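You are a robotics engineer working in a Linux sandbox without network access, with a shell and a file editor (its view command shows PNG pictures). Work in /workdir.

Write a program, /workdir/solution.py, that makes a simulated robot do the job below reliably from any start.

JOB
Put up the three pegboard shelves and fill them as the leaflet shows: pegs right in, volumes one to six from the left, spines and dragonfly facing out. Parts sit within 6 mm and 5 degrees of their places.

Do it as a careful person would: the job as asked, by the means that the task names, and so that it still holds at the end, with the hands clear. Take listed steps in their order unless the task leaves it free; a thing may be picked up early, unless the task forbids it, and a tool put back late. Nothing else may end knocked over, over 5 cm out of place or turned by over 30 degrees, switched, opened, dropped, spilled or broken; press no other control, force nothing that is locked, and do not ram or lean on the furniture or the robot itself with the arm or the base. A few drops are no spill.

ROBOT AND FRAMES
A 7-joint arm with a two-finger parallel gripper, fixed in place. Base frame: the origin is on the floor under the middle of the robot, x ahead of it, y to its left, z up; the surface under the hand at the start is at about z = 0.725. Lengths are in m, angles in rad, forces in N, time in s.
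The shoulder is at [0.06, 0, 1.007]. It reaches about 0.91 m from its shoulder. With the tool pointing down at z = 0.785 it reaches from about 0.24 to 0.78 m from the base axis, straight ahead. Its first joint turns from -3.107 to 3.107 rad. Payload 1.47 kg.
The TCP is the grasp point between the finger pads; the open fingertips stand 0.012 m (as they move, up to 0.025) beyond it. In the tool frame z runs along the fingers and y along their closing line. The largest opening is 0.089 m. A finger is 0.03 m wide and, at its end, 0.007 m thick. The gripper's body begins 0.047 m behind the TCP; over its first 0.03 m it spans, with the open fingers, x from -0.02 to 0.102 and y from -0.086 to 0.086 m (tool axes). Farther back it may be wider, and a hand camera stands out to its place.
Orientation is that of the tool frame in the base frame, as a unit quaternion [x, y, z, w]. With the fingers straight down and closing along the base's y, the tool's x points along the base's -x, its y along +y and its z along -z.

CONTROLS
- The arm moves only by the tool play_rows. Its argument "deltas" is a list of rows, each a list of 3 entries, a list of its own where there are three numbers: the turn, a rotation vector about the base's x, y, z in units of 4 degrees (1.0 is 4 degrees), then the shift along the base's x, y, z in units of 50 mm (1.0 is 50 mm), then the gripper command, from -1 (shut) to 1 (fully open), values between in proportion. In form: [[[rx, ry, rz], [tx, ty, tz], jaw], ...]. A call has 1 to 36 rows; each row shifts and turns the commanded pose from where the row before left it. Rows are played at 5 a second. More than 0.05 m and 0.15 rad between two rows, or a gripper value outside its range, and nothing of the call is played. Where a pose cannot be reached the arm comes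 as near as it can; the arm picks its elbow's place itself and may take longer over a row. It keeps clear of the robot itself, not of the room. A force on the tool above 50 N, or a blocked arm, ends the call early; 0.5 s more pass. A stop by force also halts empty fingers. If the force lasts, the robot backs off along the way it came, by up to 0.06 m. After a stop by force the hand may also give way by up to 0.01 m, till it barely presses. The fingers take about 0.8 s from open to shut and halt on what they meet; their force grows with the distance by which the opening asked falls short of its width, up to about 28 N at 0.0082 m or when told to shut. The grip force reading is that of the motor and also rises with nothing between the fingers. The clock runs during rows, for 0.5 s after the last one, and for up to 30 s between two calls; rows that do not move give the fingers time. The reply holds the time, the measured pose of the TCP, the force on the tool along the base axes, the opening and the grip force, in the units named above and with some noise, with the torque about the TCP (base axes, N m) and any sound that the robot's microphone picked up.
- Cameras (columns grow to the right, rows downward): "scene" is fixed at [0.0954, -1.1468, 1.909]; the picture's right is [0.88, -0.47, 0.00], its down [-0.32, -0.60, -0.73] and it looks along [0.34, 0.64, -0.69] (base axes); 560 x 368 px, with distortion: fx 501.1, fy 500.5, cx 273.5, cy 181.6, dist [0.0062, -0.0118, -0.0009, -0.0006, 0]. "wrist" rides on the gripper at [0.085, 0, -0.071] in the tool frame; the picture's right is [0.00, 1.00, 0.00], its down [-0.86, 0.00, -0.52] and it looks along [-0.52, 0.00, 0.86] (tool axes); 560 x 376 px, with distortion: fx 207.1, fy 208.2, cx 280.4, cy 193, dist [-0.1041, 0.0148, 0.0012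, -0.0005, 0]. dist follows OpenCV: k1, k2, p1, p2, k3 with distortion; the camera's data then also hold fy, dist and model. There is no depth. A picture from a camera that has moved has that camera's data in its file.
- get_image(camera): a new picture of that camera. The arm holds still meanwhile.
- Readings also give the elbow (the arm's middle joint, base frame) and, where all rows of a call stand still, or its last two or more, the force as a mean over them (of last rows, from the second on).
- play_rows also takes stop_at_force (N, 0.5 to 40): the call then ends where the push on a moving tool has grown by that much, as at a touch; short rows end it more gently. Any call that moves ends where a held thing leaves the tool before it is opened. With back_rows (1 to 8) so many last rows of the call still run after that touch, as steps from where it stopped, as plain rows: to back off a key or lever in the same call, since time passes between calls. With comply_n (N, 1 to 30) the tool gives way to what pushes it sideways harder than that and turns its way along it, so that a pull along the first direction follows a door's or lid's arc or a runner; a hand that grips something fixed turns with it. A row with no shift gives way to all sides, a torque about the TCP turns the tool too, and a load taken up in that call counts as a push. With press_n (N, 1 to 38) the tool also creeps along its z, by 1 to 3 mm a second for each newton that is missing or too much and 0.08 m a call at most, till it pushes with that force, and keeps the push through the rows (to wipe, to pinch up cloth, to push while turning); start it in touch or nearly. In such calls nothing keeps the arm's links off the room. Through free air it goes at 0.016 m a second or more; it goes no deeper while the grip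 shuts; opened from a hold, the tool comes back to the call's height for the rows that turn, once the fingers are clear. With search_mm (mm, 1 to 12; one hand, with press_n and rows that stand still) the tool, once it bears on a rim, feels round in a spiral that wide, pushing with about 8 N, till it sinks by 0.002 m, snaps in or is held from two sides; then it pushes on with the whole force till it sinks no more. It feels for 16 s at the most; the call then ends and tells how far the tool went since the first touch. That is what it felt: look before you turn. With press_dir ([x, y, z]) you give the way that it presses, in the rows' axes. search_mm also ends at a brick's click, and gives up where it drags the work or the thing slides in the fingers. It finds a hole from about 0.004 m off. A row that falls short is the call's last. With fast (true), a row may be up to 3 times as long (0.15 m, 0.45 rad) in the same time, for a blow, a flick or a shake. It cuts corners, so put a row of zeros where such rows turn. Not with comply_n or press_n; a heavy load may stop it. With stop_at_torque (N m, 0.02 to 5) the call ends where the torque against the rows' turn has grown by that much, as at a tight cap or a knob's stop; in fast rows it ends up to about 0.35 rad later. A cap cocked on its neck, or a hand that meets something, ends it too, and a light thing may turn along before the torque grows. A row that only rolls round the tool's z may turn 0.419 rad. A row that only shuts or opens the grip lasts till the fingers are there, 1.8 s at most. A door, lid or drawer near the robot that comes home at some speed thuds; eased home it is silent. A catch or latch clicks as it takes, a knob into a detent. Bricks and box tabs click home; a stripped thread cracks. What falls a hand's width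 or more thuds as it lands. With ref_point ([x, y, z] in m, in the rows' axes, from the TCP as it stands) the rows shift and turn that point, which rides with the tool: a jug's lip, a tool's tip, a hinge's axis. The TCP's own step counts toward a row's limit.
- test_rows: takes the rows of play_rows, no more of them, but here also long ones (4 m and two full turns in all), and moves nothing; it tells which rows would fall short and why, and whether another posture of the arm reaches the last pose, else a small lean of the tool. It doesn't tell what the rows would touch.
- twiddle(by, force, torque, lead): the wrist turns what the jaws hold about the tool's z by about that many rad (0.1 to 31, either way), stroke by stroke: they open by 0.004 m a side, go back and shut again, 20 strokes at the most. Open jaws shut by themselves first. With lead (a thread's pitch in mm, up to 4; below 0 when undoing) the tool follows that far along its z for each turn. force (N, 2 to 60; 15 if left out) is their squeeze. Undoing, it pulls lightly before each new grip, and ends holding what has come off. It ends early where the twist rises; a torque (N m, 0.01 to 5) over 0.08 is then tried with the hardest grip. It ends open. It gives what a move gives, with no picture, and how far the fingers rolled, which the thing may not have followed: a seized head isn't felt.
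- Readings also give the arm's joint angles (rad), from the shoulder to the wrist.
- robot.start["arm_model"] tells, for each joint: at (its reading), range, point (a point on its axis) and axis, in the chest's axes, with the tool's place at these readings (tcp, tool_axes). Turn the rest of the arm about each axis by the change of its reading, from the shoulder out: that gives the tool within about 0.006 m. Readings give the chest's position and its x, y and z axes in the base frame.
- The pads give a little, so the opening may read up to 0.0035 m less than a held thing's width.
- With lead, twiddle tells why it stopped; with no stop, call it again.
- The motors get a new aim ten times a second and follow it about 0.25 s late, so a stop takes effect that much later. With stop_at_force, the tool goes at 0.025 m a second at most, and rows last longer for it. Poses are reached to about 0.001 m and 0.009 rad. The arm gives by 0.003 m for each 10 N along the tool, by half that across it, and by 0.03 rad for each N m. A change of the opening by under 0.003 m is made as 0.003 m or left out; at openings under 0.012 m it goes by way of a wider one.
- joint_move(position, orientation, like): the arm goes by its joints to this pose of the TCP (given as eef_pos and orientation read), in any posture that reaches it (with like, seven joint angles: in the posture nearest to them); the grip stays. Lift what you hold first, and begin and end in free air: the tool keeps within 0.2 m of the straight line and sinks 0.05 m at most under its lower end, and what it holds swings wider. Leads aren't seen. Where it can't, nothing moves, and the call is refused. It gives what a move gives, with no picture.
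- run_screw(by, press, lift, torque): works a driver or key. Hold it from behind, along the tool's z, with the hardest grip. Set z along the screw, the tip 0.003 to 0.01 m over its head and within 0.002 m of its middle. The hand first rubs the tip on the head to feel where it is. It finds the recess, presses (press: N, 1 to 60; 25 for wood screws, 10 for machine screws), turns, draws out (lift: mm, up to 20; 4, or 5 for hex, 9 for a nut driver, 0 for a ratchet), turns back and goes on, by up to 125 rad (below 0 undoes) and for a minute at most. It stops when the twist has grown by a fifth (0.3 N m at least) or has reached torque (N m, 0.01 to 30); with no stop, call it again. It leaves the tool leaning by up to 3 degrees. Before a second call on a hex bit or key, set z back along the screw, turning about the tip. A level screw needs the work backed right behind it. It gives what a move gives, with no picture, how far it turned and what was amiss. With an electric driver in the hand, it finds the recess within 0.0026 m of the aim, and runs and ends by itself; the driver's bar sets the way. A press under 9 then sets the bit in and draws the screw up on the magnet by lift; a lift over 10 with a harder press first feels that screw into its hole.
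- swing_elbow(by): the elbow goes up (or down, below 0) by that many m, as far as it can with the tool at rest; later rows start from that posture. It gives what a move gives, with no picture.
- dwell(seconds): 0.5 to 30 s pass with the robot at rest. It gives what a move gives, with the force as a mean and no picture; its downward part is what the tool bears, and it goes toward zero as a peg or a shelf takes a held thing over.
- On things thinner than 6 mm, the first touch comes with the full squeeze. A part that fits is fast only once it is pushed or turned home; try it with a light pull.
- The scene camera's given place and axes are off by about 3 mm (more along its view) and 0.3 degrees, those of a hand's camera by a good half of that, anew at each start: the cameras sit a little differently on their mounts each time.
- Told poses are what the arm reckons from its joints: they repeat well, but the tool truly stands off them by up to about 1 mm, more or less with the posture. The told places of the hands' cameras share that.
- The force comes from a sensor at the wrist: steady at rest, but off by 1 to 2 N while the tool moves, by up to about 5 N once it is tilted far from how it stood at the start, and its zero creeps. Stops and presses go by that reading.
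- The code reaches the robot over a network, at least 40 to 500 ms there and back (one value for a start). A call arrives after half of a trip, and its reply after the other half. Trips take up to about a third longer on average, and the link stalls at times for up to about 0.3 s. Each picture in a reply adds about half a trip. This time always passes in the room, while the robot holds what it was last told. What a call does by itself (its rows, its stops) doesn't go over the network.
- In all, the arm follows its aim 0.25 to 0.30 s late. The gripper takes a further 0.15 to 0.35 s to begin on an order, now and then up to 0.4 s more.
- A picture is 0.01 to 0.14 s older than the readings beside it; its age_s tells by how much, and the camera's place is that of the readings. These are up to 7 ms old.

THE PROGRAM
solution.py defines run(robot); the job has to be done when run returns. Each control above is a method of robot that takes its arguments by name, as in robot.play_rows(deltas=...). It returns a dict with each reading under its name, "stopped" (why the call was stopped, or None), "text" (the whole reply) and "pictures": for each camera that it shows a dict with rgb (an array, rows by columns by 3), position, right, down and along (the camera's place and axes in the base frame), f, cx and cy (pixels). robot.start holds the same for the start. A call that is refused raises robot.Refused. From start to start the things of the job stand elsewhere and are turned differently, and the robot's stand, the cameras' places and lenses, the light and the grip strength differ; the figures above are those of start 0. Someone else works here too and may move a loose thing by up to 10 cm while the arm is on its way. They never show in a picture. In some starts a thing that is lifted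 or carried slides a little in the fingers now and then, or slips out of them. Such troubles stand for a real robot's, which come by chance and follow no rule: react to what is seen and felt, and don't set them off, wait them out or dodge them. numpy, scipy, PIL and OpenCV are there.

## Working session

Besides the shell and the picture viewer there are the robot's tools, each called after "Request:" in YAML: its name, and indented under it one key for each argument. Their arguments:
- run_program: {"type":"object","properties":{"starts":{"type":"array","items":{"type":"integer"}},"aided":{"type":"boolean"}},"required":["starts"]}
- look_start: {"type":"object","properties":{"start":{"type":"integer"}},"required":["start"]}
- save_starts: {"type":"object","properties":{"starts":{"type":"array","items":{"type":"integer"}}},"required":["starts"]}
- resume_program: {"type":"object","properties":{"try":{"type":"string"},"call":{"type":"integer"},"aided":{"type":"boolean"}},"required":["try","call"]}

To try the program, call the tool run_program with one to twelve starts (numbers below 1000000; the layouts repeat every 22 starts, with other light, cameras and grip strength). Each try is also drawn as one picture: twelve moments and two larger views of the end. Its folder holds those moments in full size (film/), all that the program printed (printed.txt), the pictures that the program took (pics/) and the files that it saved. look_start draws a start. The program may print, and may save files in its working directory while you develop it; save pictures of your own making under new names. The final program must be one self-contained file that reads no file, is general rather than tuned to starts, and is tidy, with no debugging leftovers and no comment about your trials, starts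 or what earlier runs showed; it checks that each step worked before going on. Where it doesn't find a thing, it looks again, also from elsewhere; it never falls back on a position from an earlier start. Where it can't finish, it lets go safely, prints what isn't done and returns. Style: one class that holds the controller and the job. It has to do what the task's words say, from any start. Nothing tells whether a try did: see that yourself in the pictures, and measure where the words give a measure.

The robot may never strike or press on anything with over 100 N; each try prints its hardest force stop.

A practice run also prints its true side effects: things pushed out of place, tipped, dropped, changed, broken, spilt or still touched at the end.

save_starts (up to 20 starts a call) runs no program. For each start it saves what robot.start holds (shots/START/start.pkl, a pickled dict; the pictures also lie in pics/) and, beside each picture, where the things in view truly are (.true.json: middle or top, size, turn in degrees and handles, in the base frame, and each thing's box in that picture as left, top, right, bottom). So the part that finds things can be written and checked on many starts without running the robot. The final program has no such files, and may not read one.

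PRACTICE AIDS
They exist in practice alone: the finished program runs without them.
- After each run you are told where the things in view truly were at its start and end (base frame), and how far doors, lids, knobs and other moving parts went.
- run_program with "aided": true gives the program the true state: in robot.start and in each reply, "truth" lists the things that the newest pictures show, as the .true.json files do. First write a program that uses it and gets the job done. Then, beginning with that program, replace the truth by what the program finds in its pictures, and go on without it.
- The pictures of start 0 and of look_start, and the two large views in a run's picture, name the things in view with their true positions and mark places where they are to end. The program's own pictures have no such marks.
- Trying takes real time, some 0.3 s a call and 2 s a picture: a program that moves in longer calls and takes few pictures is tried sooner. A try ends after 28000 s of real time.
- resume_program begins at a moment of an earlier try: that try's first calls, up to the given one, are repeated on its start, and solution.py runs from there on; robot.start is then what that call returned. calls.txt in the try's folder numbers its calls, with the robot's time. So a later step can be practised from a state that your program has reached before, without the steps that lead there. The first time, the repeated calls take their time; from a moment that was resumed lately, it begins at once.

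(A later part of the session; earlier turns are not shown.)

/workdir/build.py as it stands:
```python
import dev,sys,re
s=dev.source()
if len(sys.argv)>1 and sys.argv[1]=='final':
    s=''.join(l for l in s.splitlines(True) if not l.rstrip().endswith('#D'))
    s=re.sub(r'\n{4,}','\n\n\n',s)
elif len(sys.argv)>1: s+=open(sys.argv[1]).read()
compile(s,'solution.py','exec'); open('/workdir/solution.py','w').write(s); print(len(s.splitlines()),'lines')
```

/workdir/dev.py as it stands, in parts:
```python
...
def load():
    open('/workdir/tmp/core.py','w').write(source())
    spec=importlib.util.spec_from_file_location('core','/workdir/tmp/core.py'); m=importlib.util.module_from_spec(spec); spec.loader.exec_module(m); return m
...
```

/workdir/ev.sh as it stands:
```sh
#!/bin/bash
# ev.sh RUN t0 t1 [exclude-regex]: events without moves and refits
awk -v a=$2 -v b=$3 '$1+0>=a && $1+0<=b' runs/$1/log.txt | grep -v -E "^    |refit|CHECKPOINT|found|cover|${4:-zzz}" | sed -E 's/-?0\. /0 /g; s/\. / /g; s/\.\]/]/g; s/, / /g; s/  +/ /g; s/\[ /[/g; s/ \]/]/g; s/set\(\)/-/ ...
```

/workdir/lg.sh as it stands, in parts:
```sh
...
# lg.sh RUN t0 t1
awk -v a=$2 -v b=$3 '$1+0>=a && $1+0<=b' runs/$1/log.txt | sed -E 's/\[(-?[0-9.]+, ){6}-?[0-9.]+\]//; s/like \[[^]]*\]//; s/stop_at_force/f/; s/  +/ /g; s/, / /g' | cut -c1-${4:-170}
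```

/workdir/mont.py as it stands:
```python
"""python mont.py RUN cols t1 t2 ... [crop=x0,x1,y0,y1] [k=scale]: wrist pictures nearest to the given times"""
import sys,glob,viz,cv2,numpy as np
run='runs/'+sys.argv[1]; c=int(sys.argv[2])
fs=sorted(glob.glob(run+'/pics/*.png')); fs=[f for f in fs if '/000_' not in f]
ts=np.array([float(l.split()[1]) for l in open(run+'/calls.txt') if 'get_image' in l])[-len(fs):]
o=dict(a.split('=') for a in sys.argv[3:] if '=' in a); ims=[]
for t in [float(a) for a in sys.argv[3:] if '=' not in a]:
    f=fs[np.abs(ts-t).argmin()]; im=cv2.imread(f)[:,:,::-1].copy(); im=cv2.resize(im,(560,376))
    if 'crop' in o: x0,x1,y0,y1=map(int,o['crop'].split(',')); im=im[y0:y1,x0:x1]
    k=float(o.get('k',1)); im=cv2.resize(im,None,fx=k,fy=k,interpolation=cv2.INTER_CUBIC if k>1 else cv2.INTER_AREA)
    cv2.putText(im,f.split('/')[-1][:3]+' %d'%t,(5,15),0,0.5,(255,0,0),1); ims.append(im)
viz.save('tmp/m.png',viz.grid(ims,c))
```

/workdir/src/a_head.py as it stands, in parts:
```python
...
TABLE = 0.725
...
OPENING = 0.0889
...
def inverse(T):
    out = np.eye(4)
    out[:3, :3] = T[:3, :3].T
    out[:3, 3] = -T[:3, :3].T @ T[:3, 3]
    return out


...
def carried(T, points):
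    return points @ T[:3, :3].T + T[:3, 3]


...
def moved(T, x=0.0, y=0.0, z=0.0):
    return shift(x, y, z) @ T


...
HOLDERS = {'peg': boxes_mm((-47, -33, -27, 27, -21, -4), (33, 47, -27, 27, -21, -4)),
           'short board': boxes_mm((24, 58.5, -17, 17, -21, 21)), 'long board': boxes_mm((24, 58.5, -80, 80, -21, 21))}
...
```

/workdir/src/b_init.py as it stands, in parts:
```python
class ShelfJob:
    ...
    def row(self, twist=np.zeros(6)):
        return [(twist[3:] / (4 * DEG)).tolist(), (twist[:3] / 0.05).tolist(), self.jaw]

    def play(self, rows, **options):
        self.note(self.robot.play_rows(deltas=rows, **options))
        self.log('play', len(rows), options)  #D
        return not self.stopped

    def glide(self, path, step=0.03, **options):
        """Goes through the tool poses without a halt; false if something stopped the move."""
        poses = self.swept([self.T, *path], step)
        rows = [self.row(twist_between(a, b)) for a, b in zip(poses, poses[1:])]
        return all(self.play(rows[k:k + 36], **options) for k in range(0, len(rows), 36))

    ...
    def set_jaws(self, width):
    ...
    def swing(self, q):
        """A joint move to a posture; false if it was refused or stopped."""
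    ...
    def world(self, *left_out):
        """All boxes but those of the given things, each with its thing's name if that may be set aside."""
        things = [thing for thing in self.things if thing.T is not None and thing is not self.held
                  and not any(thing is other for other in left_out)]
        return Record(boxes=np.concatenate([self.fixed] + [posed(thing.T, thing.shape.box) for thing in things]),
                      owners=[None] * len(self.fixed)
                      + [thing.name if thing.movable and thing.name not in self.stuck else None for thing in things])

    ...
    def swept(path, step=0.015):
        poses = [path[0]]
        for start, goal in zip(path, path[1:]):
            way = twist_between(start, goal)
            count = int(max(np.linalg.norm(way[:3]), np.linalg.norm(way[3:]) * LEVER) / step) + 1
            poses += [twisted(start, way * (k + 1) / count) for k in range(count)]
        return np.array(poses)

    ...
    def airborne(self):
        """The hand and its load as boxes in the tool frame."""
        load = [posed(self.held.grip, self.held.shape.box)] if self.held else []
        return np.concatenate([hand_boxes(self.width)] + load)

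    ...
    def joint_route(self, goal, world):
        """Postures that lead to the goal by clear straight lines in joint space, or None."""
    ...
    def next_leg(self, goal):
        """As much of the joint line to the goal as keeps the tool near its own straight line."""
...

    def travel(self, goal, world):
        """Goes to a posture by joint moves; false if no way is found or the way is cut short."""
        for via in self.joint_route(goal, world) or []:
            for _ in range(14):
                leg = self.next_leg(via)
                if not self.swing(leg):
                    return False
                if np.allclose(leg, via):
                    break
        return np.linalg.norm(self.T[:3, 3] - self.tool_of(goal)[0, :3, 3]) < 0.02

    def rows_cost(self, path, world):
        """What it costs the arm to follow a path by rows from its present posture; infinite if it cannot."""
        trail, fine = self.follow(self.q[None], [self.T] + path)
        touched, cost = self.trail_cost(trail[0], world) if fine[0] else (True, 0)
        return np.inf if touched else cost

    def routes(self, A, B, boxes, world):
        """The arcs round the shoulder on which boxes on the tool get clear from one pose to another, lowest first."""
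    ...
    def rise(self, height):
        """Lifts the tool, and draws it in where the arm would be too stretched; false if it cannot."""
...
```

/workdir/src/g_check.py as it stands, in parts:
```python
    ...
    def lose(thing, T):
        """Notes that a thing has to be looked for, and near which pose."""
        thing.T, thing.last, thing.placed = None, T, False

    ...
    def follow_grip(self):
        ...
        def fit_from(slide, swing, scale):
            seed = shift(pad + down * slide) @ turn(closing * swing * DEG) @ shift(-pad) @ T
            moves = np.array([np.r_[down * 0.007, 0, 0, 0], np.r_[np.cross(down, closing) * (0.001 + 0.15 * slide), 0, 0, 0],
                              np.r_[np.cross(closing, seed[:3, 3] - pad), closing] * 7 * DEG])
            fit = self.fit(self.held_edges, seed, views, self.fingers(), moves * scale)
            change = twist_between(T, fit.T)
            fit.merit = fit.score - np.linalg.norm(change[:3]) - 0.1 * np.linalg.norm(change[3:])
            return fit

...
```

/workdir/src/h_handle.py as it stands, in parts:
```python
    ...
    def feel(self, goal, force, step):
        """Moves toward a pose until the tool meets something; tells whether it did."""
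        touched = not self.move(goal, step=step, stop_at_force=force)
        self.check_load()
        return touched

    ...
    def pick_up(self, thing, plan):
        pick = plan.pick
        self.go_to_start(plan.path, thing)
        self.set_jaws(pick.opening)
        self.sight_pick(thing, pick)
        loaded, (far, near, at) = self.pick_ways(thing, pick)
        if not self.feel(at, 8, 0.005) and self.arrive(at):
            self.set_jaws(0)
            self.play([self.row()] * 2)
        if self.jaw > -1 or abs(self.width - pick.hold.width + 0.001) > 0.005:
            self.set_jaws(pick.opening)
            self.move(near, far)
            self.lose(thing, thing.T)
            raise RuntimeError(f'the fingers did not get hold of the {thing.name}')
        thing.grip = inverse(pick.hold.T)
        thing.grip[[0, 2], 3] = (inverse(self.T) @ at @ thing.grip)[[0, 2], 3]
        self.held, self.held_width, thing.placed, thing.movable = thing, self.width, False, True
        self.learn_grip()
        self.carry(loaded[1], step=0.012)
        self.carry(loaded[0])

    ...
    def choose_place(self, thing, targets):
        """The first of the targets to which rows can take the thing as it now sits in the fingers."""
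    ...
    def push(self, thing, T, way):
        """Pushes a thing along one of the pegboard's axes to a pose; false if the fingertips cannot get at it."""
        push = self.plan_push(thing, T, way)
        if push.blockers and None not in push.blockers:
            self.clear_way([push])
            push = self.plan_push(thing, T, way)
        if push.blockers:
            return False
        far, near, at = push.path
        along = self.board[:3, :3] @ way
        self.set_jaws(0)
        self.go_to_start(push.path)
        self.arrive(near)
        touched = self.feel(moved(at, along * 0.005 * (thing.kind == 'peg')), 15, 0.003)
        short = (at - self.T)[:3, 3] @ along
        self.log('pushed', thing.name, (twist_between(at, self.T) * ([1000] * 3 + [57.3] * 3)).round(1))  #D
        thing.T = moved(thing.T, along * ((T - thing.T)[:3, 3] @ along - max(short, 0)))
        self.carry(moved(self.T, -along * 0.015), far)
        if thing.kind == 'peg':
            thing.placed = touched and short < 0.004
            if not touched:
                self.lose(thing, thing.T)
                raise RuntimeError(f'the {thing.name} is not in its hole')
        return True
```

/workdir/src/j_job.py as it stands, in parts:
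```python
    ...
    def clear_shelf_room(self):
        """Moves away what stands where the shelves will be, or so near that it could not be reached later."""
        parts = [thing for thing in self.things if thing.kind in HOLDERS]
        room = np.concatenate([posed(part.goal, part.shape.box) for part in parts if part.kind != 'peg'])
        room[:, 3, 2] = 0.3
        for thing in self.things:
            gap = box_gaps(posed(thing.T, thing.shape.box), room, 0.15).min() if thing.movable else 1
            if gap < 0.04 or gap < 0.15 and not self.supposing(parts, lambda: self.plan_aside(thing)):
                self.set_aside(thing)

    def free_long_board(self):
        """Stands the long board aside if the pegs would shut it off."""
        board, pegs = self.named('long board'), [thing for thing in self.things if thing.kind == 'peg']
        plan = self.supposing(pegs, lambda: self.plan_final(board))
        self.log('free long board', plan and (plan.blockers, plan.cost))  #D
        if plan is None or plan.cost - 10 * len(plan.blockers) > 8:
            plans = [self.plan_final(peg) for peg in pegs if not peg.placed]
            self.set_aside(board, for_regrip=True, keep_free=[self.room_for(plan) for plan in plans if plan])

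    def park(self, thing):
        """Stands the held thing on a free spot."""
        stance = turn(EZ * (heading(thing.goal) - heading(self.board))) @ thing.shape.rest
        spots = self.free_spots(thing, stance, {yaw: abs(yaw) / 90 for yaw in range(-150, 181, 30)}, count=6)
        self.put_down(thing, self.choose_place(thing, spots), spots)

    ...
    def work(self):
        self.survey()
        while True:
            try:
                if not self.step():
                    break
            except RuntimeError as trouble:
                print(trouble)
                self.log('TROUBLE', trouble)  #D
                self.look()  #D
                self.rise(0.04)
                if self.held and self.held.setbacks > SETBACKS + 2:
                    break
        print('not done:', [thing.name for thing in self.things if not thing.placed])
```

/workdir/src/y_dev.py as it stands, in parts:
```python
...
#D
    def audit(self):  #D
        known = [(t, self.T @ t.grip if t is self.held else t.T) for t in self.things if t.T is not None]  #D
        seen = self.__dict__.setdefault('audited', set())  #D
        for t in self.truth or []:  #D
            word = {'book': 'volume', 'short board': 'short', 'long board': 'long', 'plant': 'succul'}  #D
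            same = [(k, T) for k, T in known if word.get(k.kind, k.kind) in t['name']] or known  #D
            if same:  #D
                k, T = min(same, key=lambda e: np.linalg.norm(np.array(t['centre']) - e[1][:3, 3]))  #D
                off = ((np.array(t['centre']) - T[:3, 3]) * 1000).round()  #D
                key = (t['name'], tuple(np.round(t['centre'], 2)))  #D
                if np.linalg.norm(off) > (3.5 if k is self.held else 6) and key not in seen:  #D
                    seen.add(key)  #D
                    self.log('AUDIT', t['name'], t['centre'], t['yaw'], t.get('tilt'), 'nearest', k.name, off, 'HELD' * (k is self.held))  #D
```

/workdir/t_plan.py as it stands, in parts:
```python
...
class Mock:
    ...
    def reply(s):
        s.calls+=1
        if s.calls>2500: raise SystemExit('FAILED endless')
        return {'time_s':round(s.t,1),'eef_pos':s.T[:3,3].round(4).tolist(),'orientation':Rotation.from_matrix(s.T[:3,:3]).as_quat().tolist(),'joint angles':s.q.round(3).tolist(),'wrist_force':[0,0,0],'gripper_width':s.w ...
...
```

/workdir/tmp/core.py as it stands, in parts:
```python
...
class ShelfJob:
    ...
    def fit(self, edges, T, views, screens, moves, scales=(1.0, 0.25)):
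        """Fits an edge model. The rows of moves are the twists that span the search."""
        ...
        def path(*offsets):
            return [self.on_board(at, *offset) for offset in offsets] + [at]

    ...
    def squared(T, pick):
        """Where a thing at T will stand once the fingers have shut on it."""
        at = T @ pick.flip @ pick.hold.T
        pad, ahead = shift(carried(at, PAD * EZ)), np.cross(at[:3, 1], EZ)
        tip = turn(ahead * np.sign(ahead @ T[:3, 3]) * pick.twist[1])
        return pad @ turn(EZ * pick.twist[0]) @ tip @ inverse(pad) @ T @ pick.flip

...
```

```bash
cd /workdir && ls runs/018_start6/pics | tail -4; cat mk_grips.py | head -24; python - <<'E'
p='src/b_init.py'; s=open(p).read()
a=s.index("    def travel("); b=s.index("    def rows_cost")
s=s[:a]+'''    def travel(self, goal, world):
        """Goes to a posture by joint moves, with a new route wherever the arm takes up another posture than asked."""
        route = self.joint_route(goal, world)
        for _ in range(20):
            if not route:
                return route is not None
            leg = self.next_leg(route[0])
            if not self.swing(leg):
                break
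            if np.abs(self.q - leg).max() > 0.3:
                route = self.joint_route(goal, world)
            elif np.allclose(leg, route[0]):
                route = route[1:]
        return False

'''+s[b:]
open(p,'w').write(s)
p='src/g_check.py'; s=open(p).read()
s=s.replace("""            fit.merit = fit.score - np.linalg.norm(change[:3]) - 0.1 * np.linalg.norm(change[3:])
""","""            slid = carried(fit.T @ inverse(T), pad) - pad
            odd = np.linalg.norm(slid - down * max(slid @ down, 0)) - 0.2 * np.linalg.norm(slid)
            fit.merit = fit.score - np.linalg.norm(slid) - 0.1 * np.linalg.norm(change[3:]) - 100 * max(odd - 0.001, 0)
""")
open(p,'w').write(s)
p='src/h_handle.py'; s=open(p).read()
s=s.replace("touched = self.feel(moved(at, along * 0.005 * (thing.kind == 'peg')), 15, 0.003)","touched = self.feel(moved(at, along * 0.012 * (thing.kind == 'peg')), 12, 0.003)")
s=s.replace("""        thing.grip = inverse(pick.hold.T)
""","""        thing.grip, thing.last = inverse(pick.hold.T), self.squared(thing.T, pick)
""")
open(p,'w').write(s)
p='src/j_job.py'; s=open(p).read()
s=s.replace("room, 0.15).min() if thing.movable else 1","room, 0.15).min() if thing.movable else 1")
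s=s.replace("for peg in pegs if not peg.placed]","for peg in pegs if not peg.placed and peg.T is not None]")
s=s.replace('''        """Stands the held thing on a free spot."""''','''        """Puts the held thing back where it was, or on a free spot."""''')
s=s.replace("""        self.put_down(thing, self.choose_place(thing, spots), spots)""","""        spots.insert(0, Record(T=thing.last, cost=0.0, spare=True))
        self.put_down(thing, self.choose_place(thing, spots), spots)""")
s=s.replace("""                self.rise(0.04)
""","""                if self.T[2, 3] < TABLE + 0.25:
                    self.rise(0.04)
""")
open(p,'w').write(s)
p='src/g_check.py'; s=open(p).read()
s=s.replace("thing.T, thing.last, thing.placed = None, T, False","thing.T, thing.last, thing.placed, thing.movable = None, T, False, False")
open(p,'w').write(s)
E
cat > x_drop.py <<'E'


class Dropper(ShelfJob):
    def put_down(self, thing, place, targets):
        if place.spare or (thing.kind in HOLDERS and not self.drop_all):
            return super().put_down(thing, place, targets)
        rng = np.random.default_rng(int(self.reply['time_s'] * 10))
        route = next(self.routes(self.T, place.path[0], self.airborne(), self.world()), [self.T])
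        poses = list(self.swept([self.T] + route + place.path[:2], 0.03))
        poses = poses[:max(1, len(poses) - int(rng.random() ** 1.5 * len(poses)))]
        if self.rows_cost(poses, self.world()) < 9:
            self.glide(poses)
        self.set_jaws(self.width + 0.006)
        self.play([self.row()] * 6)
        self.held = None
        self.lose(thing, self.T @ thing.grip)
        self.set_jaws(OPENING)
        raise RuntimeError('dropped ' + thing.name)

    def look(self):
        view = super().look()
        self.shots = getattr(self, 'shots', [])[-5:] + [(self.reply['time_s'], self.truth)]
        return view


def run(robot):
    np.set_printoptions(suppress=True, linewidth=200)
    job = Dropper(robot)
    job.drop_all = robot.start['eef_pos'][2] * 1e4 % 3 < 1
    import builtins
    real = builtins.print
    builtins.print = lambda *a, **k: real(*a, **k) if k else None
    job.work()
E
python build.py x_drop.py; python - <<'E'
import pickle
print([(s,pickle.load(open(f'/workdir/shots/{s}/start.pkl','rb'))['eef_pos'][2]*1e4%3<1) for s in (0,1,3,4,5,7,8,9,10,11)])
E
```

```text
102_wrist.json
102_wrist.png
104_wrist.json
104_wrist.png
import glob,re,pickle,ast,numpy as np,sys
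from dev import *
def states(run):
    S=[]
    with open(f'{run}/states.pkl','rb') as f:
        while True:
            try: S.append(pickle.load(f))
            except EOFError: return S
def pictures(run):
    L=[l.split() for l in open(run+'/calls.txt') if 'get_image' in l]
    fs=sorted((f for f in glob.glob(run+'/pics/*.png') if '/000_' not in f),key=lambda f:int(f.split('/')[-1].split('_')[0]))
    assert len(L)==len(fs),(run,len(L),len(fs))
    return np.array([float(l[1]) for l in L]),fs
if __name__=='__main__':
  out=[]
  for run in sorted(glob.glob('runs/01[256]_start*')):
    S=states(run); ts,fs=pictures(run); w=0; n=0; last=None
    for l in open(run+'/log.txt'):
        m=re.search(r' w ([0-9.]+) ',l)
        if m and l.startswith('  '): w=float(m.group(1))
        if ' released ' in l or 'ERROR' in l: n=0
        m=re.match(r'([0-9.]+) grip (.*?) truth (.....) \[(.*?)\] yaw (\S+) tilt (\S+) (\[\[.*)',l)
        if not m: continue
        t=float(m.group(1)); st=[s for s in S if s[0]<=t][-1][2]; name=m.group(2)
1947 lines
[(0, False), (1, True), (3, False), (4, False), (5, True), (7, True), (8, False), (9, True), (10, False), (11, True)]
```

```bash
cd /workdir && python - <<'E'
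p='src/y_dev.py'; s=open(p).read()
s=s.replace("""    def audit(self):  #D
""","""    def audit(self):  #D
        import pickle  #D
        with open('truths.pkl', 'ab') as file:  #D
            pickle.dump((self.reply['time_s'], self.width, self.truth), file)  #D
""")
open(p,'w').write(s)
E
python build.py x_drop.py
```

```text
1950 lines
```

Request:
run_program:
  starts: [0,4,10,1,5]
  aided: true

```text
start 0: the program ran to its end; ended at 1105 s after 694 calls; force stops 5, the hardest at 79 N; side effects: volume is still touched; picture: runs/019_start0/film.png
truly, at the start (base frame, m): oak peg middle [0.55, 0.108, 0.746], turned -90.0 degrees; oak peg middle [0.55, 0.062, 0.746], turned -90.0 degrees; short walnut board middle [0.54, -0.225, 0.783], turned 0.0 degrees; oak peg middle [0.55, 0.012, 0.746], turned -90.0 degrees; oak peg middle [0.55, -0.038, 0.746], turned -90.0 degrees; long walnut board middle [0.66, -0.33, 0.783], turned -90.0 degrees; oak peg middle [0.55, -0.088, 0.746], turned -90.0 degrees; oak peg middle [0.55, -0.142, 0.746], turned -90.0 degrees; short walnut board middle [0.54, -0.295, 0.783], turned 0.0 degrees; blue pocket volume middle [0.635, 0.259, 0.79], turned -91.0 degrees; green pocket volume middle [0.75, 0.36, 0.79], turned -71.0 degrees; red pocket volume middle [0.597, 0.164, 0.79], turned -87.0 degrees; cream pocket volume middle [0.568, 0.312, 0.79], turned -102.0 degrees; teal pocket volume middle [0.545, 0.208, 0.79], turned -88.0 degrees; brown pocket volume middle [0.625, 0.412, 0.79], turned -99.0 degrees; small black bookend middle [0.467, 0.432, 0.765], turned -43.0 degrees
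truly, at the end (base frame, m): oak peg middle [0.777, 0.282, 0.888], turned -91.0 degrees; oak peg middle [0.777, 0.201, 0.888], turned -91.0 degrees; short walnut board middle [0.54, -0.225, 0.783], turned 0.0 degrees; oak peg middle [0.777, 0.121, 0.808], turned -91.0 degrees; oak peg middle [0.777, -0.12, 0.808], turned -90.0 degrees; long walnut board middle [0.762, 0.003, 0.82], turned 90.0 degrees; oak peg middle [0.777, -0.201, 0.968], turned -89.0 degrees; oak peg middle [0.739, -0.21, 0.735], turned -162.0 degrees; short walnut board middle [0.54, -0.295, 0.783], turned 0.0 degrees; blue pocket volume middle [0.437, -0.469, 0.79], turned -141.0 degrees; green pocket volume middle [0.257, -0.587, 0.79], turned -161.0 degrees; red pocket volume middle [0.485, -0.425, 0.79], turned -135.0 degrees; cream pocket volume middle [0.568, 0.312, 0.79], turned -102.0 degrees; teal pocket volume middle [0.532, 0.209, 0.992], turned -89.0 degrees; brown pocket volume middle [0.625, 0.412, 0.79], turned -99.0 degrees; small black bookend middle [0.467, 0.432, 0.765], turned -43.0 degrees

start 4: the program ran to its end; ended at 1365 s after 858 calls; force stops 0; side effects: bud vase was dropped, not set down; jade plant was dropped, not set down; volume was dropped, not set down; small bookend2 was dropped, not set down; volume was dropped, not set down; picture: runs/019_start4/film.png
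truly, at the start (base frame, m): oak peg middle [0.55, 0.158, 0.746], turned -90.0 degrees; oak peg middle [0.55, 0.112, 0.746], turned -90.0 degrees; short walnut board middle [0.54, -0.175, 0.783], turned 0.0 degrees; oak peg middle [0.55, 0.062, 0.746], turned -90.0 degrees; oak peg middle [0.55, 0.012, 0.746], turned -90.0 degrees; long walnut board middle [0.66, -0.28, 0.783], turned -90.0 degrees; oak peg middle [0.55, -0.038, 0.746], turned -90.0 degrees; oak peg middle [0.55, -0.092, 0.746], turned -90.0 degrees; short walnut board middle [0.54, -0.245, 0.783], turned 0.0 degrees; blue pocket volume middle [0.636, 0.318, 0.79], turned -88.0 degrees; green pocket volume middle [0.511, 0.408, 0.79], turned -104.0 degrees; red pocket volume middle [0.664, 0.211, 0.79], turned -91.0 degrees; cream pocket volume middle [0.63, 0.372, 0.79], turned -92.0 degrees; teal pocket volume middle [0.587, 0.261, 0.79], turned -89.0 degrees; brown pocket volume middle [0.729, 0.452, 0.79], turned -85.0 degrees; small black bookend middle [0.491, 0.286, 0.765], turned -159.0 degrees
truly, at the end (base frame, m): oak peg middle [0.777, 0.331, 0.888], turned -91.0 degrees; oak peg middle [0.777, 0.251, 0.888], turned -91.0 degrees; short walnut board middle [0.759, 0.292, 0.9], turned 91.0 degrees; oak peg middle [0.777, 0.169, 0.808], turned -89.0 degrees; oak peg middle [0.777, -0.071, 0.808], turned -89.0 degrees; long walnut board middle [0.761, 0.049, 0.82], turned 90.0 degrees; oak peg middle [0.777, -0.151, 0.968], turned -90.0 degrees; oak peg middle [0.777, -0.23, 0.968], turned -89.0 degrees; short walnut board middle [0.762, -0.19, 0.98], turned 90.0 degrees; blue pocket volume middle [0.566, 0.322, 0.79], turned -91.0 degrees; green pocket volume middle [0.623,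 0.02, 0.749], turned -180.0 degrees; red pocket volume middle [0.639, 0.132, 0.761], turned 9.0 degrees; teal pocket volume middle [0.552, 0.232, 0.759], turned -108.0 degrees; brown pocket volume middle [0.492, 0.186, 0.754], turned 72.0 degrees; small black bookend middle [0.492, 0.287, 0.765], turned -156.0 degrees; small black bookend middle [0.536, 0.097, 0.762], turned 105.0 degrees

start 10: the program ran to its end; ended at 446 s after 248 calls; force stops 0; side effects: shelf peg1 is still touched; picture: runs/019_start10/film.png
truly, at the start (base frame, m): oak peg middle [0.55, 0.058, 0.746], turned -90.0 degrees; oak peg middle [0.55, 0.012, 0.746], turned -90.0 degrees; short walnut board middle [0.54, -0.275, 0.783], turned 0.0 degrees; oak peg middle [0.55, -0.038, 0.746], turned -90.0 degrees; oak peg middle [0.55, -0.088, 0.746], turned -90.0 degrees; long walnut board middle [0.66, -0.38, 0.783], turned -90.0 degrees; oak peg middle [0.55, -0.138, 0.746], turned -90.0 degrees; oak peg middle [0.55, -0.192, 0.746], turned -90.0 degrees; short walnut board middle [0.54, -0.345, 0.783], turned 0.0 degrees; blue pocket volume middle [0.549, 0.2, 0.79], turned -89.0 degrees; green pocket volume middle [0.755, 0.313, 0.79], turned -105.0 degrees; red pocket volume middle [0.753, 0.152, 0.79], turned -73.0 degrees; cream pocket volume middle [0.665, 0.216, 0.79], turned -83.0 degrees; teal pocket volume middle [0.551, 0.142, 0.79], turned -107.0 degrees; brown pocket volume middle [0.647, 0.291, 0.79], turned -97.0 degrees; small black bookend middle [0.33, 0.329, 0.765], turned 144.0 degrees
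truly, at the end (base frame, m): oak peg middle [0.55, 0.058, 0.978], turned -90.0 degrees; oak peg middle [0.55, 0.012, 0.746], turned -90.0 degrees; short walnut board middle [0.54, -0.275, 0.783], turned 0.0 degrees; oak peg middle [0.55, -0.038, 0.746], turned -90.0 degrees; oak peg middle [0.55, -0.088, 0.746], turned -90.0 degrees; long walnut board middle [0.66, -0.38, 0.783], turned -90.0 degrees; oak peg middle [0.55, -0.138, 0.746], turned -90.0 degrees; oak peg middle [0.55, -0.192, 0.746], turned -90.0 degrees; short walnut board middle [0.54, -0.345, 0.783], turned 0.0 degrees; blue pocket volume middle [0.549, 0.2, 0.79], turned -89.0 degrees; green pocket volume middle [0.404, -0.488, 0.79], turned -145.0 degrees; red pocket volume middle [0.284, -0.549, 0.79], turned -158.0 degrees; cream pocket volume middle [0.492, -0.486, 0.79], turned -138.0 degrees; teal pocket volume middle [0.551, 0.142, 0.79], turned -107.0 degrees; brown pocket volume middle [0.376, -0.578, 0.79], turned -152.0 degrees; small black bookend middle [0.33, 0.329, 0.765], turned 144.0 degrees

start 1: the program ran to its end; ended at 1571 s after 967 calls; force stops 0; side effects: small bookend2 was dropped, not set down; bud vase was dropped, not set down; small bookend1 was dropped, not set down; jade plant was dropped, not set down; volume was dropped, not set down; board right was dropped, not set down; picture: runs/019_start1/film.png
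truly, at the start (base frame, m): oak peg middle [0.55, 0.108, 0.746], turned -90.0 degrees; oak peg middle [0.55, 0.062, 0.746], turned -90.0 degrees; short walnut board middle [0.54, -0.225, 0.783], turned 0.0 degrees; oak peg middle [0.55, 0.012, 0.746], turned -90.0 degrees; oak peg middle [0.55, -0.038, 0.746], turned -90.0 degrees; long walnut board middle [0.66, -0.33, 0.783], turned -90.0 degrees; oak peg middle [0.55, -0.088, 0.746], turned -90.0 degrees; oak peg middle [0.55, -0.142, 0.746], turned -90.0 degrees; short walnut board middle [0.54, -0.295, 0.783], turned 0.0 degrees; blue pocket volume middle [0.74, 0.334, 0.79], turned -98.0 degrees; green pocket volume middle [0.543, 0.435, 0.79], turned -130.0 degrees; red pocket volume middle [0.695, 0.04, 0.79], turned -61.0 degrees; cream pocket volume middle [0.736, 0.232, 0.79], turned -117.0 degrees; teal pocket volume middle [0.628, 0.265, 0.79], turned -98.0 degrees; brown pocket volume middle [0.547, 0.349, 0.79], turned -87.0 degrees; small black bookend middle [0.352, 0.373, 0.765], turned -82.0 degrees
truly, at the end (base frame, m): oak peg middle [0.694, 0.28, 0.734], turned -90.0 degrees; oak peg middle [0.724, 0.198, 0.735], turned -90.0 degrees; short walnut board middle [0.722, -0.081, 0.745], turned 59.0 degrees; oak peg middle [0.695, 0.088, 0.734], turned -90.0 degrees; oak peg middle [0.716, -0.148, 0.734], turned 90.0 degrees; long walnut board middle [0.57, -0.448, 0.733], turned -48.0 degrees; oak peg middle [0.555, -0.09, 0.746], turned -88.0 degrees; oak peg middle [0.626, -0.12, 0.738], turned 156.0 degrees; short walnut board middle [0.639, -0.259, 0.761], turned 110.0 degrees; blue pocket volume middle [0.381, -0.503, 0.747], turned -147.0 degrees; green pocket volume middle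 [0.548, 0.43, 0.79], turned -130.0 degrees; red pocket volume middle [0.28, -0.577, 0.752], turned -147.0 degrees; teal pocket volume middle [0.445, -0.496, 0.759], turned -147.0 degrees; brown pocket volume middle [0.741, 0.125, 0.774], turned -89.0 degrees; small black bookend middle [0.712, 0.049, 0.755], turned -89.0 degrees; small black bookend middle [0.481, 0.045, 0.757], turned -180.0 degrees

start 5: the program ran to its end; ended at 912 s after 589 calls; force stops 1, the hardest at 61 N; side effects: volume is still touched; picture: runs/019_start5/film.png
truly, at the start (base frame, m): oak peg middle [0.55, 0.058, 0.746], turned -90.0 degrees; oak peg middle [0.55, 0.012, 0.746], turned -90.0 degrees; short walnut board middle [0.54, -0.275, 0.783], turned 0.0 degrees; oak peg middle [0.55, -0.038, 0.746], turned -90.0 degrees; oak peg middle [0.55, -0.088, 0.746], turned -90.0 degrees; long walnut board middle [0.66, -0.38, 0.783], turned -90.0 degrees; oak peg middle [0.55, -0.138, 0.746], turned -90.0 degrees; oak peg middle [0.55, -0.192, 0.746], turned -90.0 degrees; short walnut board middle [0.54, -0.345, 0.783], turned 0.0 degrees; blue pocket volume middle [0.717, 0.213, 0.79], turned -109.0 degrees; green pocket volume middle [0.516, 0.333, 0.79], turned -103.0 degrees; red pocket volume middle [0.691, 0.116, 0.79], turned -91.0 degrees; cream pocket volume middle [0.595, 0.252, 0.79], turned -108.0 degrees; teal pocket volume middle [0.527, 0.141, 0.79], turned -91.0 degrees; brown pocket volume middle [0.675, 0.349, 0.79], turned -126.0 degrees; small black bookend middle [0.505, 0.211, 0.765], turned 94.0 degrees
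truly, at the end (base frame, m): oak peg middle [0.621, 0.131, 0.737], turned 170.0 degrees; oak peg middle [0.685, 0.151, 0.745], turned -94.0 degrees; short walnut board middle [0.54, -0.275, 0.783], turned 0.0 degrees; oak peg middle [0.626, -0.022, 0.743], turned 67.0 degrees; oak peg middle [0.666, -0.126, 0.737], turned 110.0 degrees; long walnut board middle [0.284, -0.697, 0.777], turned -71.0 degrees; oak peg middle [0.588, -0.115, 0.747], turned -81.0 degrees; oak peg middle [0.698, -0.408, 0.735], turned -174.0 degrees; short walnut board middle [0.539, -0.345, 0.783], turned 1.0 degrees; blue pocket volume middle [0.405, -0.489, 0.79], turned -145.0 degrees; green pocket volume middle [0.516, 0.333, 0.79], turned -103.0 degrees; red pocket volume middle [0.315, -0.55, 0.79], turned -155.0 degrees; cream pocket volume middle [0.603, 0.251, 1.006], turned -108.0 degrees; teal pocket volume middle [0.527, 0.141, 0.79], turned -91.0 degrees; brown pocket volume middle [0.675, 0.349, 0.79], turned -126.0 degrees; small black bookend middle [0.505, 0.211, 0.765], turned 94.0 degrees
```

```bash
cd /workdir && for s in 0 10 5; do echo "== $s"; grep -E "TROUBLE|passed its limit|SLID" runs/019_start$s/log.txt | sed -E 's/\[(-?[0-9.]+, ){6}-?[0-9.]+\]//; s/like \[[^]]*\]//; s/  +/ /g' | uniq -f1 | cut -c1-150 | head -24; done
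```

```text
== 0
382.7 SLID volume 3 0.25 0.36 [ 4. -4. -5. -5. -5. 0.] truth red p [-6.3 6.4 4.2] yaw 0 tilt 1
400.8 TROUBLE the volume 3 does not stand where it was left
587.8 SLID peg 6 0.25 0.31 [ 5. -0. -17. -0. -14. 0.] truth oak p [-6.6 -0. 16.6] yaw 0 tilt 90
624.5 TROUBLE the peg 6 is not in its hole
676.6 SLID long board 0.18 0.29 [ 0. -1. -1. -6. -0. -1.] truth long [-0.7 -0.3 1.9] yaw -30 tilt 95
685.5 SLID long board 0.15 0.32 [ 3. -3. 0. 0. -0. -8.] truth long [-4.7 1.2 -0.5] yaw 2 tilt 2
 751.6 play 6 {} [0.5009, -0.4403, 0.9412] F [0.1, -0.2, 1.8] w 0.022 28.0 stopped in row 6: the force on the tool passed its limit at 74 N (the readi
751.6 TROUBLE a move was stopped in row 6: the force on the tool passed its limit at 74 N (the readings are from after the stop); the commanded pose i
 804.8 play 6 {} [0.5009, -0.44, 0.9402] F [-0.5, -0.2, 0.1] w 0.022 27.2 stopped in row 6: the force on the tool passed its limit at 51 N (the readin
804.8 TROUBLE a move was stopped in row 6: the force on the tool passed its limit at 51 N (the readings are from after the stop); the commanded pose i
 859.8 play 6 {} [0.502, -0.4449, 0.9406] F [-0.4, -1.4, -0.7] w 0.022 27.8 stopped in row 6: the force on the tool passed its limit at 79 N (the read
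859.8 TROUBLE a move was stopped in row 6: the force on the tool passed its limit at 79 N (the readings are from after the stop); the commanded pose i
 913.1 play 6 {} [0.5021, -0.4407, 0.9407] F [-0.6, -0.1, 0.1] w 0.022 27.5 stopped in row 6: the force on the tool passed its limit at 76 N (the read
913.1 TROUBLE a move was stopped in row 6: the force on the tool passed its limit at 76 N (the readings are from after the stop); the commanded pose i
921.4 SLID volume 5 0.25 0.37 [-2. -0. 0. -0. 6. -0.] truth teal [ 0.4 -0.7 8.1] yaw 0 tilt 4
 968.4 play 6 {} [0.4988, -0.4357, 0.941] F [-0.3, -0.3, 0.0] w 0.022 28.3 stopped in row 6: the force on the tool passed its limit at 60 N (the readi
968.4 TROUBLE a move was stopped in row 6: the force on the tool passed its limit at 60 N (the readings are from after the stop); the commanded pose i
976.8 SLID volume 5 0.18 0.26 [ -2. -0. -21. 0. -2. -0.] truth teal [-3.8 -0.1 29.1] yaw 0 tilt 4
994.0 TROUBLE the volume 5 did not come to rest as it should
1031.0 SLID volume 5 0.23 0.29 [-1. 0. -9. -0. 4. 0.] truth teal [-2.4 -1.4 37.6] yaw 0 tilt 6
1049.8 TROUBLE the volume 5 did not come to rest as it should
== 10
120.6 SLID volume 2 0.35 0.43 [ 0. 1. -5. -1. -2. -0.] truth green [-0.5 -0.4 0.8] yaw 3 tilt 16
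184.5 SLID volume 3 0.4 0.47 [ 0. -0. -0. -2. -1. 0.] truth red p [-0.4 0.6 0.8] yaw 0 tilt 0
227.4 SLID volume 4 0.29 0.46 [ 2. 0. -3. -0. 1. 0.] truth cream [-6.3 -0.5 2.8] yaw 0 tilt 6
429.4 SLID peg 1 0.28 0.31 [ 1. 0. 3. -0. -33. 0.] truth oak p [ 0.6 -0. -2.7] yaw 0 tilt 90
429.4 TROUBLE the peg 1 cannot be put there as it is held
== 5
114.8 SLID volume 1 0.42 0.53 [-1. 1. -1. -0. -0. 0.] truth blue [ 0.2 -0.7 -2.9] yaw 0 tilt 0
155.0 SLID volume 3 0.43 0.5 [-0. 1. 0. -1. -1. 0.] truth red p [ 0.4 -1.1 -5.4] yaw 0 tilt 1
197.1 TROUBLE the frame slipped out of the fingers
294.1 TROUBLE dropped peg 1
347.9 TROUBLE dropped peg 2
394.4 TROUBLE dropped peg 3
449.3 TROUBLE dropped peg 4
545.5 TROUBLE dropped peg 5
598.1 TROUBLE dropped peg 6
645.6 TROUBLE dropped long board
 704.1 play 6 {} [0.2595, -0.6214, 0.9141] F [-0.6, 0.6, 2.0] w 0.0221 27.7 stopped in row 6: the force on the tool passed its limit at 61 N (the read
704.1 TROUBLE a move was stopped in row 6: the force on the tool passed its limit at 61 N (the readings are from after the stop); the commanded pose i
705.5 SLID volume 4 0.14 0.21 [ -0. 1. -16. 1. 0. -0.] truth cream [ 2. -4.6 25.9] yaw 0 tilt 0
710.6 SLID volume 4 0.2 0.37 [-5. 18. -2. 28. 8. 0.] truth cream [ 6.8 -24.2 26.5] yaw 0 tilt 2
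735.1 TROUBLE the volume 4 did not come to rest as it should
752.0 SLID volume 4 0.14 0.22 [ 1. -0. -6. 0. 0. 0.] truth cream [ 7.2 -1.3 36.5] yaw 0 tilt 28
769.9 TROUBLE the volume 4 did not come to rest as it should
876.1 SLID volume 4 0.08 0.2 [ -5. 2. -19. 2. 6. -0.] truth cream [12.8 -3.2 48.9] yaw 0 tilt 30
893.5 TROUBLE the volume 4 did not come to rest as it should
```

```bash
cd /workdir
grep SEEK runs/019_start4/log.txt | cut -c1-60 | tr '\n' ';'; python mont.py 019_start4 2 1345 1365 k=1.1
```

```text
136.3 SEEK volume 1 [0.636 0.319 0.745];706.6 SEEK volume 5 [0.587 0.262 0.745];894.4 SEEK left bookend [0.64  0.14  0.745];950.8 SEEK volume 2 [0.727 0.078 0.745];1026.7 SEEK volume 3 [0.69  0.055 0.745];1072.0 SEEK volume 4 [ 0.276 -0.562  0.745];1123.0 SEEK volume 6 [0.524 0.114 0.745];1164.6 SEEK right bookend [0.49  0.288 0.745];1228.1 SEEK plant [ 0.642 -0.19   0.745];1283.7 SEEK frame [0.774 0.32  0.745];1343.2 SEEK vase [0.659 0.25  0.745];
```

View /workdir/tmp/m.png

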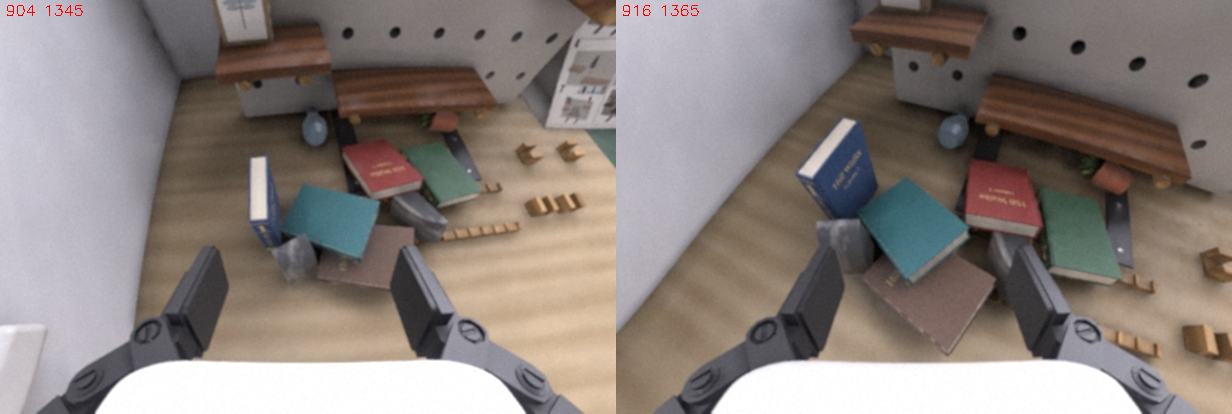

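```bash
cd /workdir && wc -l src/*.py && cat build.py
```

```text
   409 src/a_head.py
   354 src/b_init.py
   198 src/c_vision.py
   132 src/d_search.py
   100 src/e_survey.py
   266 src/f_plan.py
   109 src/g_check.py
   157 src/h_handle.py
   138 src/j_job.py
    39 src/y_dev.py
     5 src/z_tail.py
  1907 total
import dev,sys,re
s=dev.source()
if len(sys.argv)>1 and sys.argv[1]=='final':
    s=''.join(l for l in s.splitlines(True) if not l.rstrip().endswith('#D'))
    s=re.sub(r'\n{4,}','\n\n\n',s)
elif len(sys.argv)>1: s+=open(sys.argv[1]).read()
compile(s,'solution.py','exec'); open('/workdir/solution.py','w').write(s); print(len(s.splitlines()),'lines')
```

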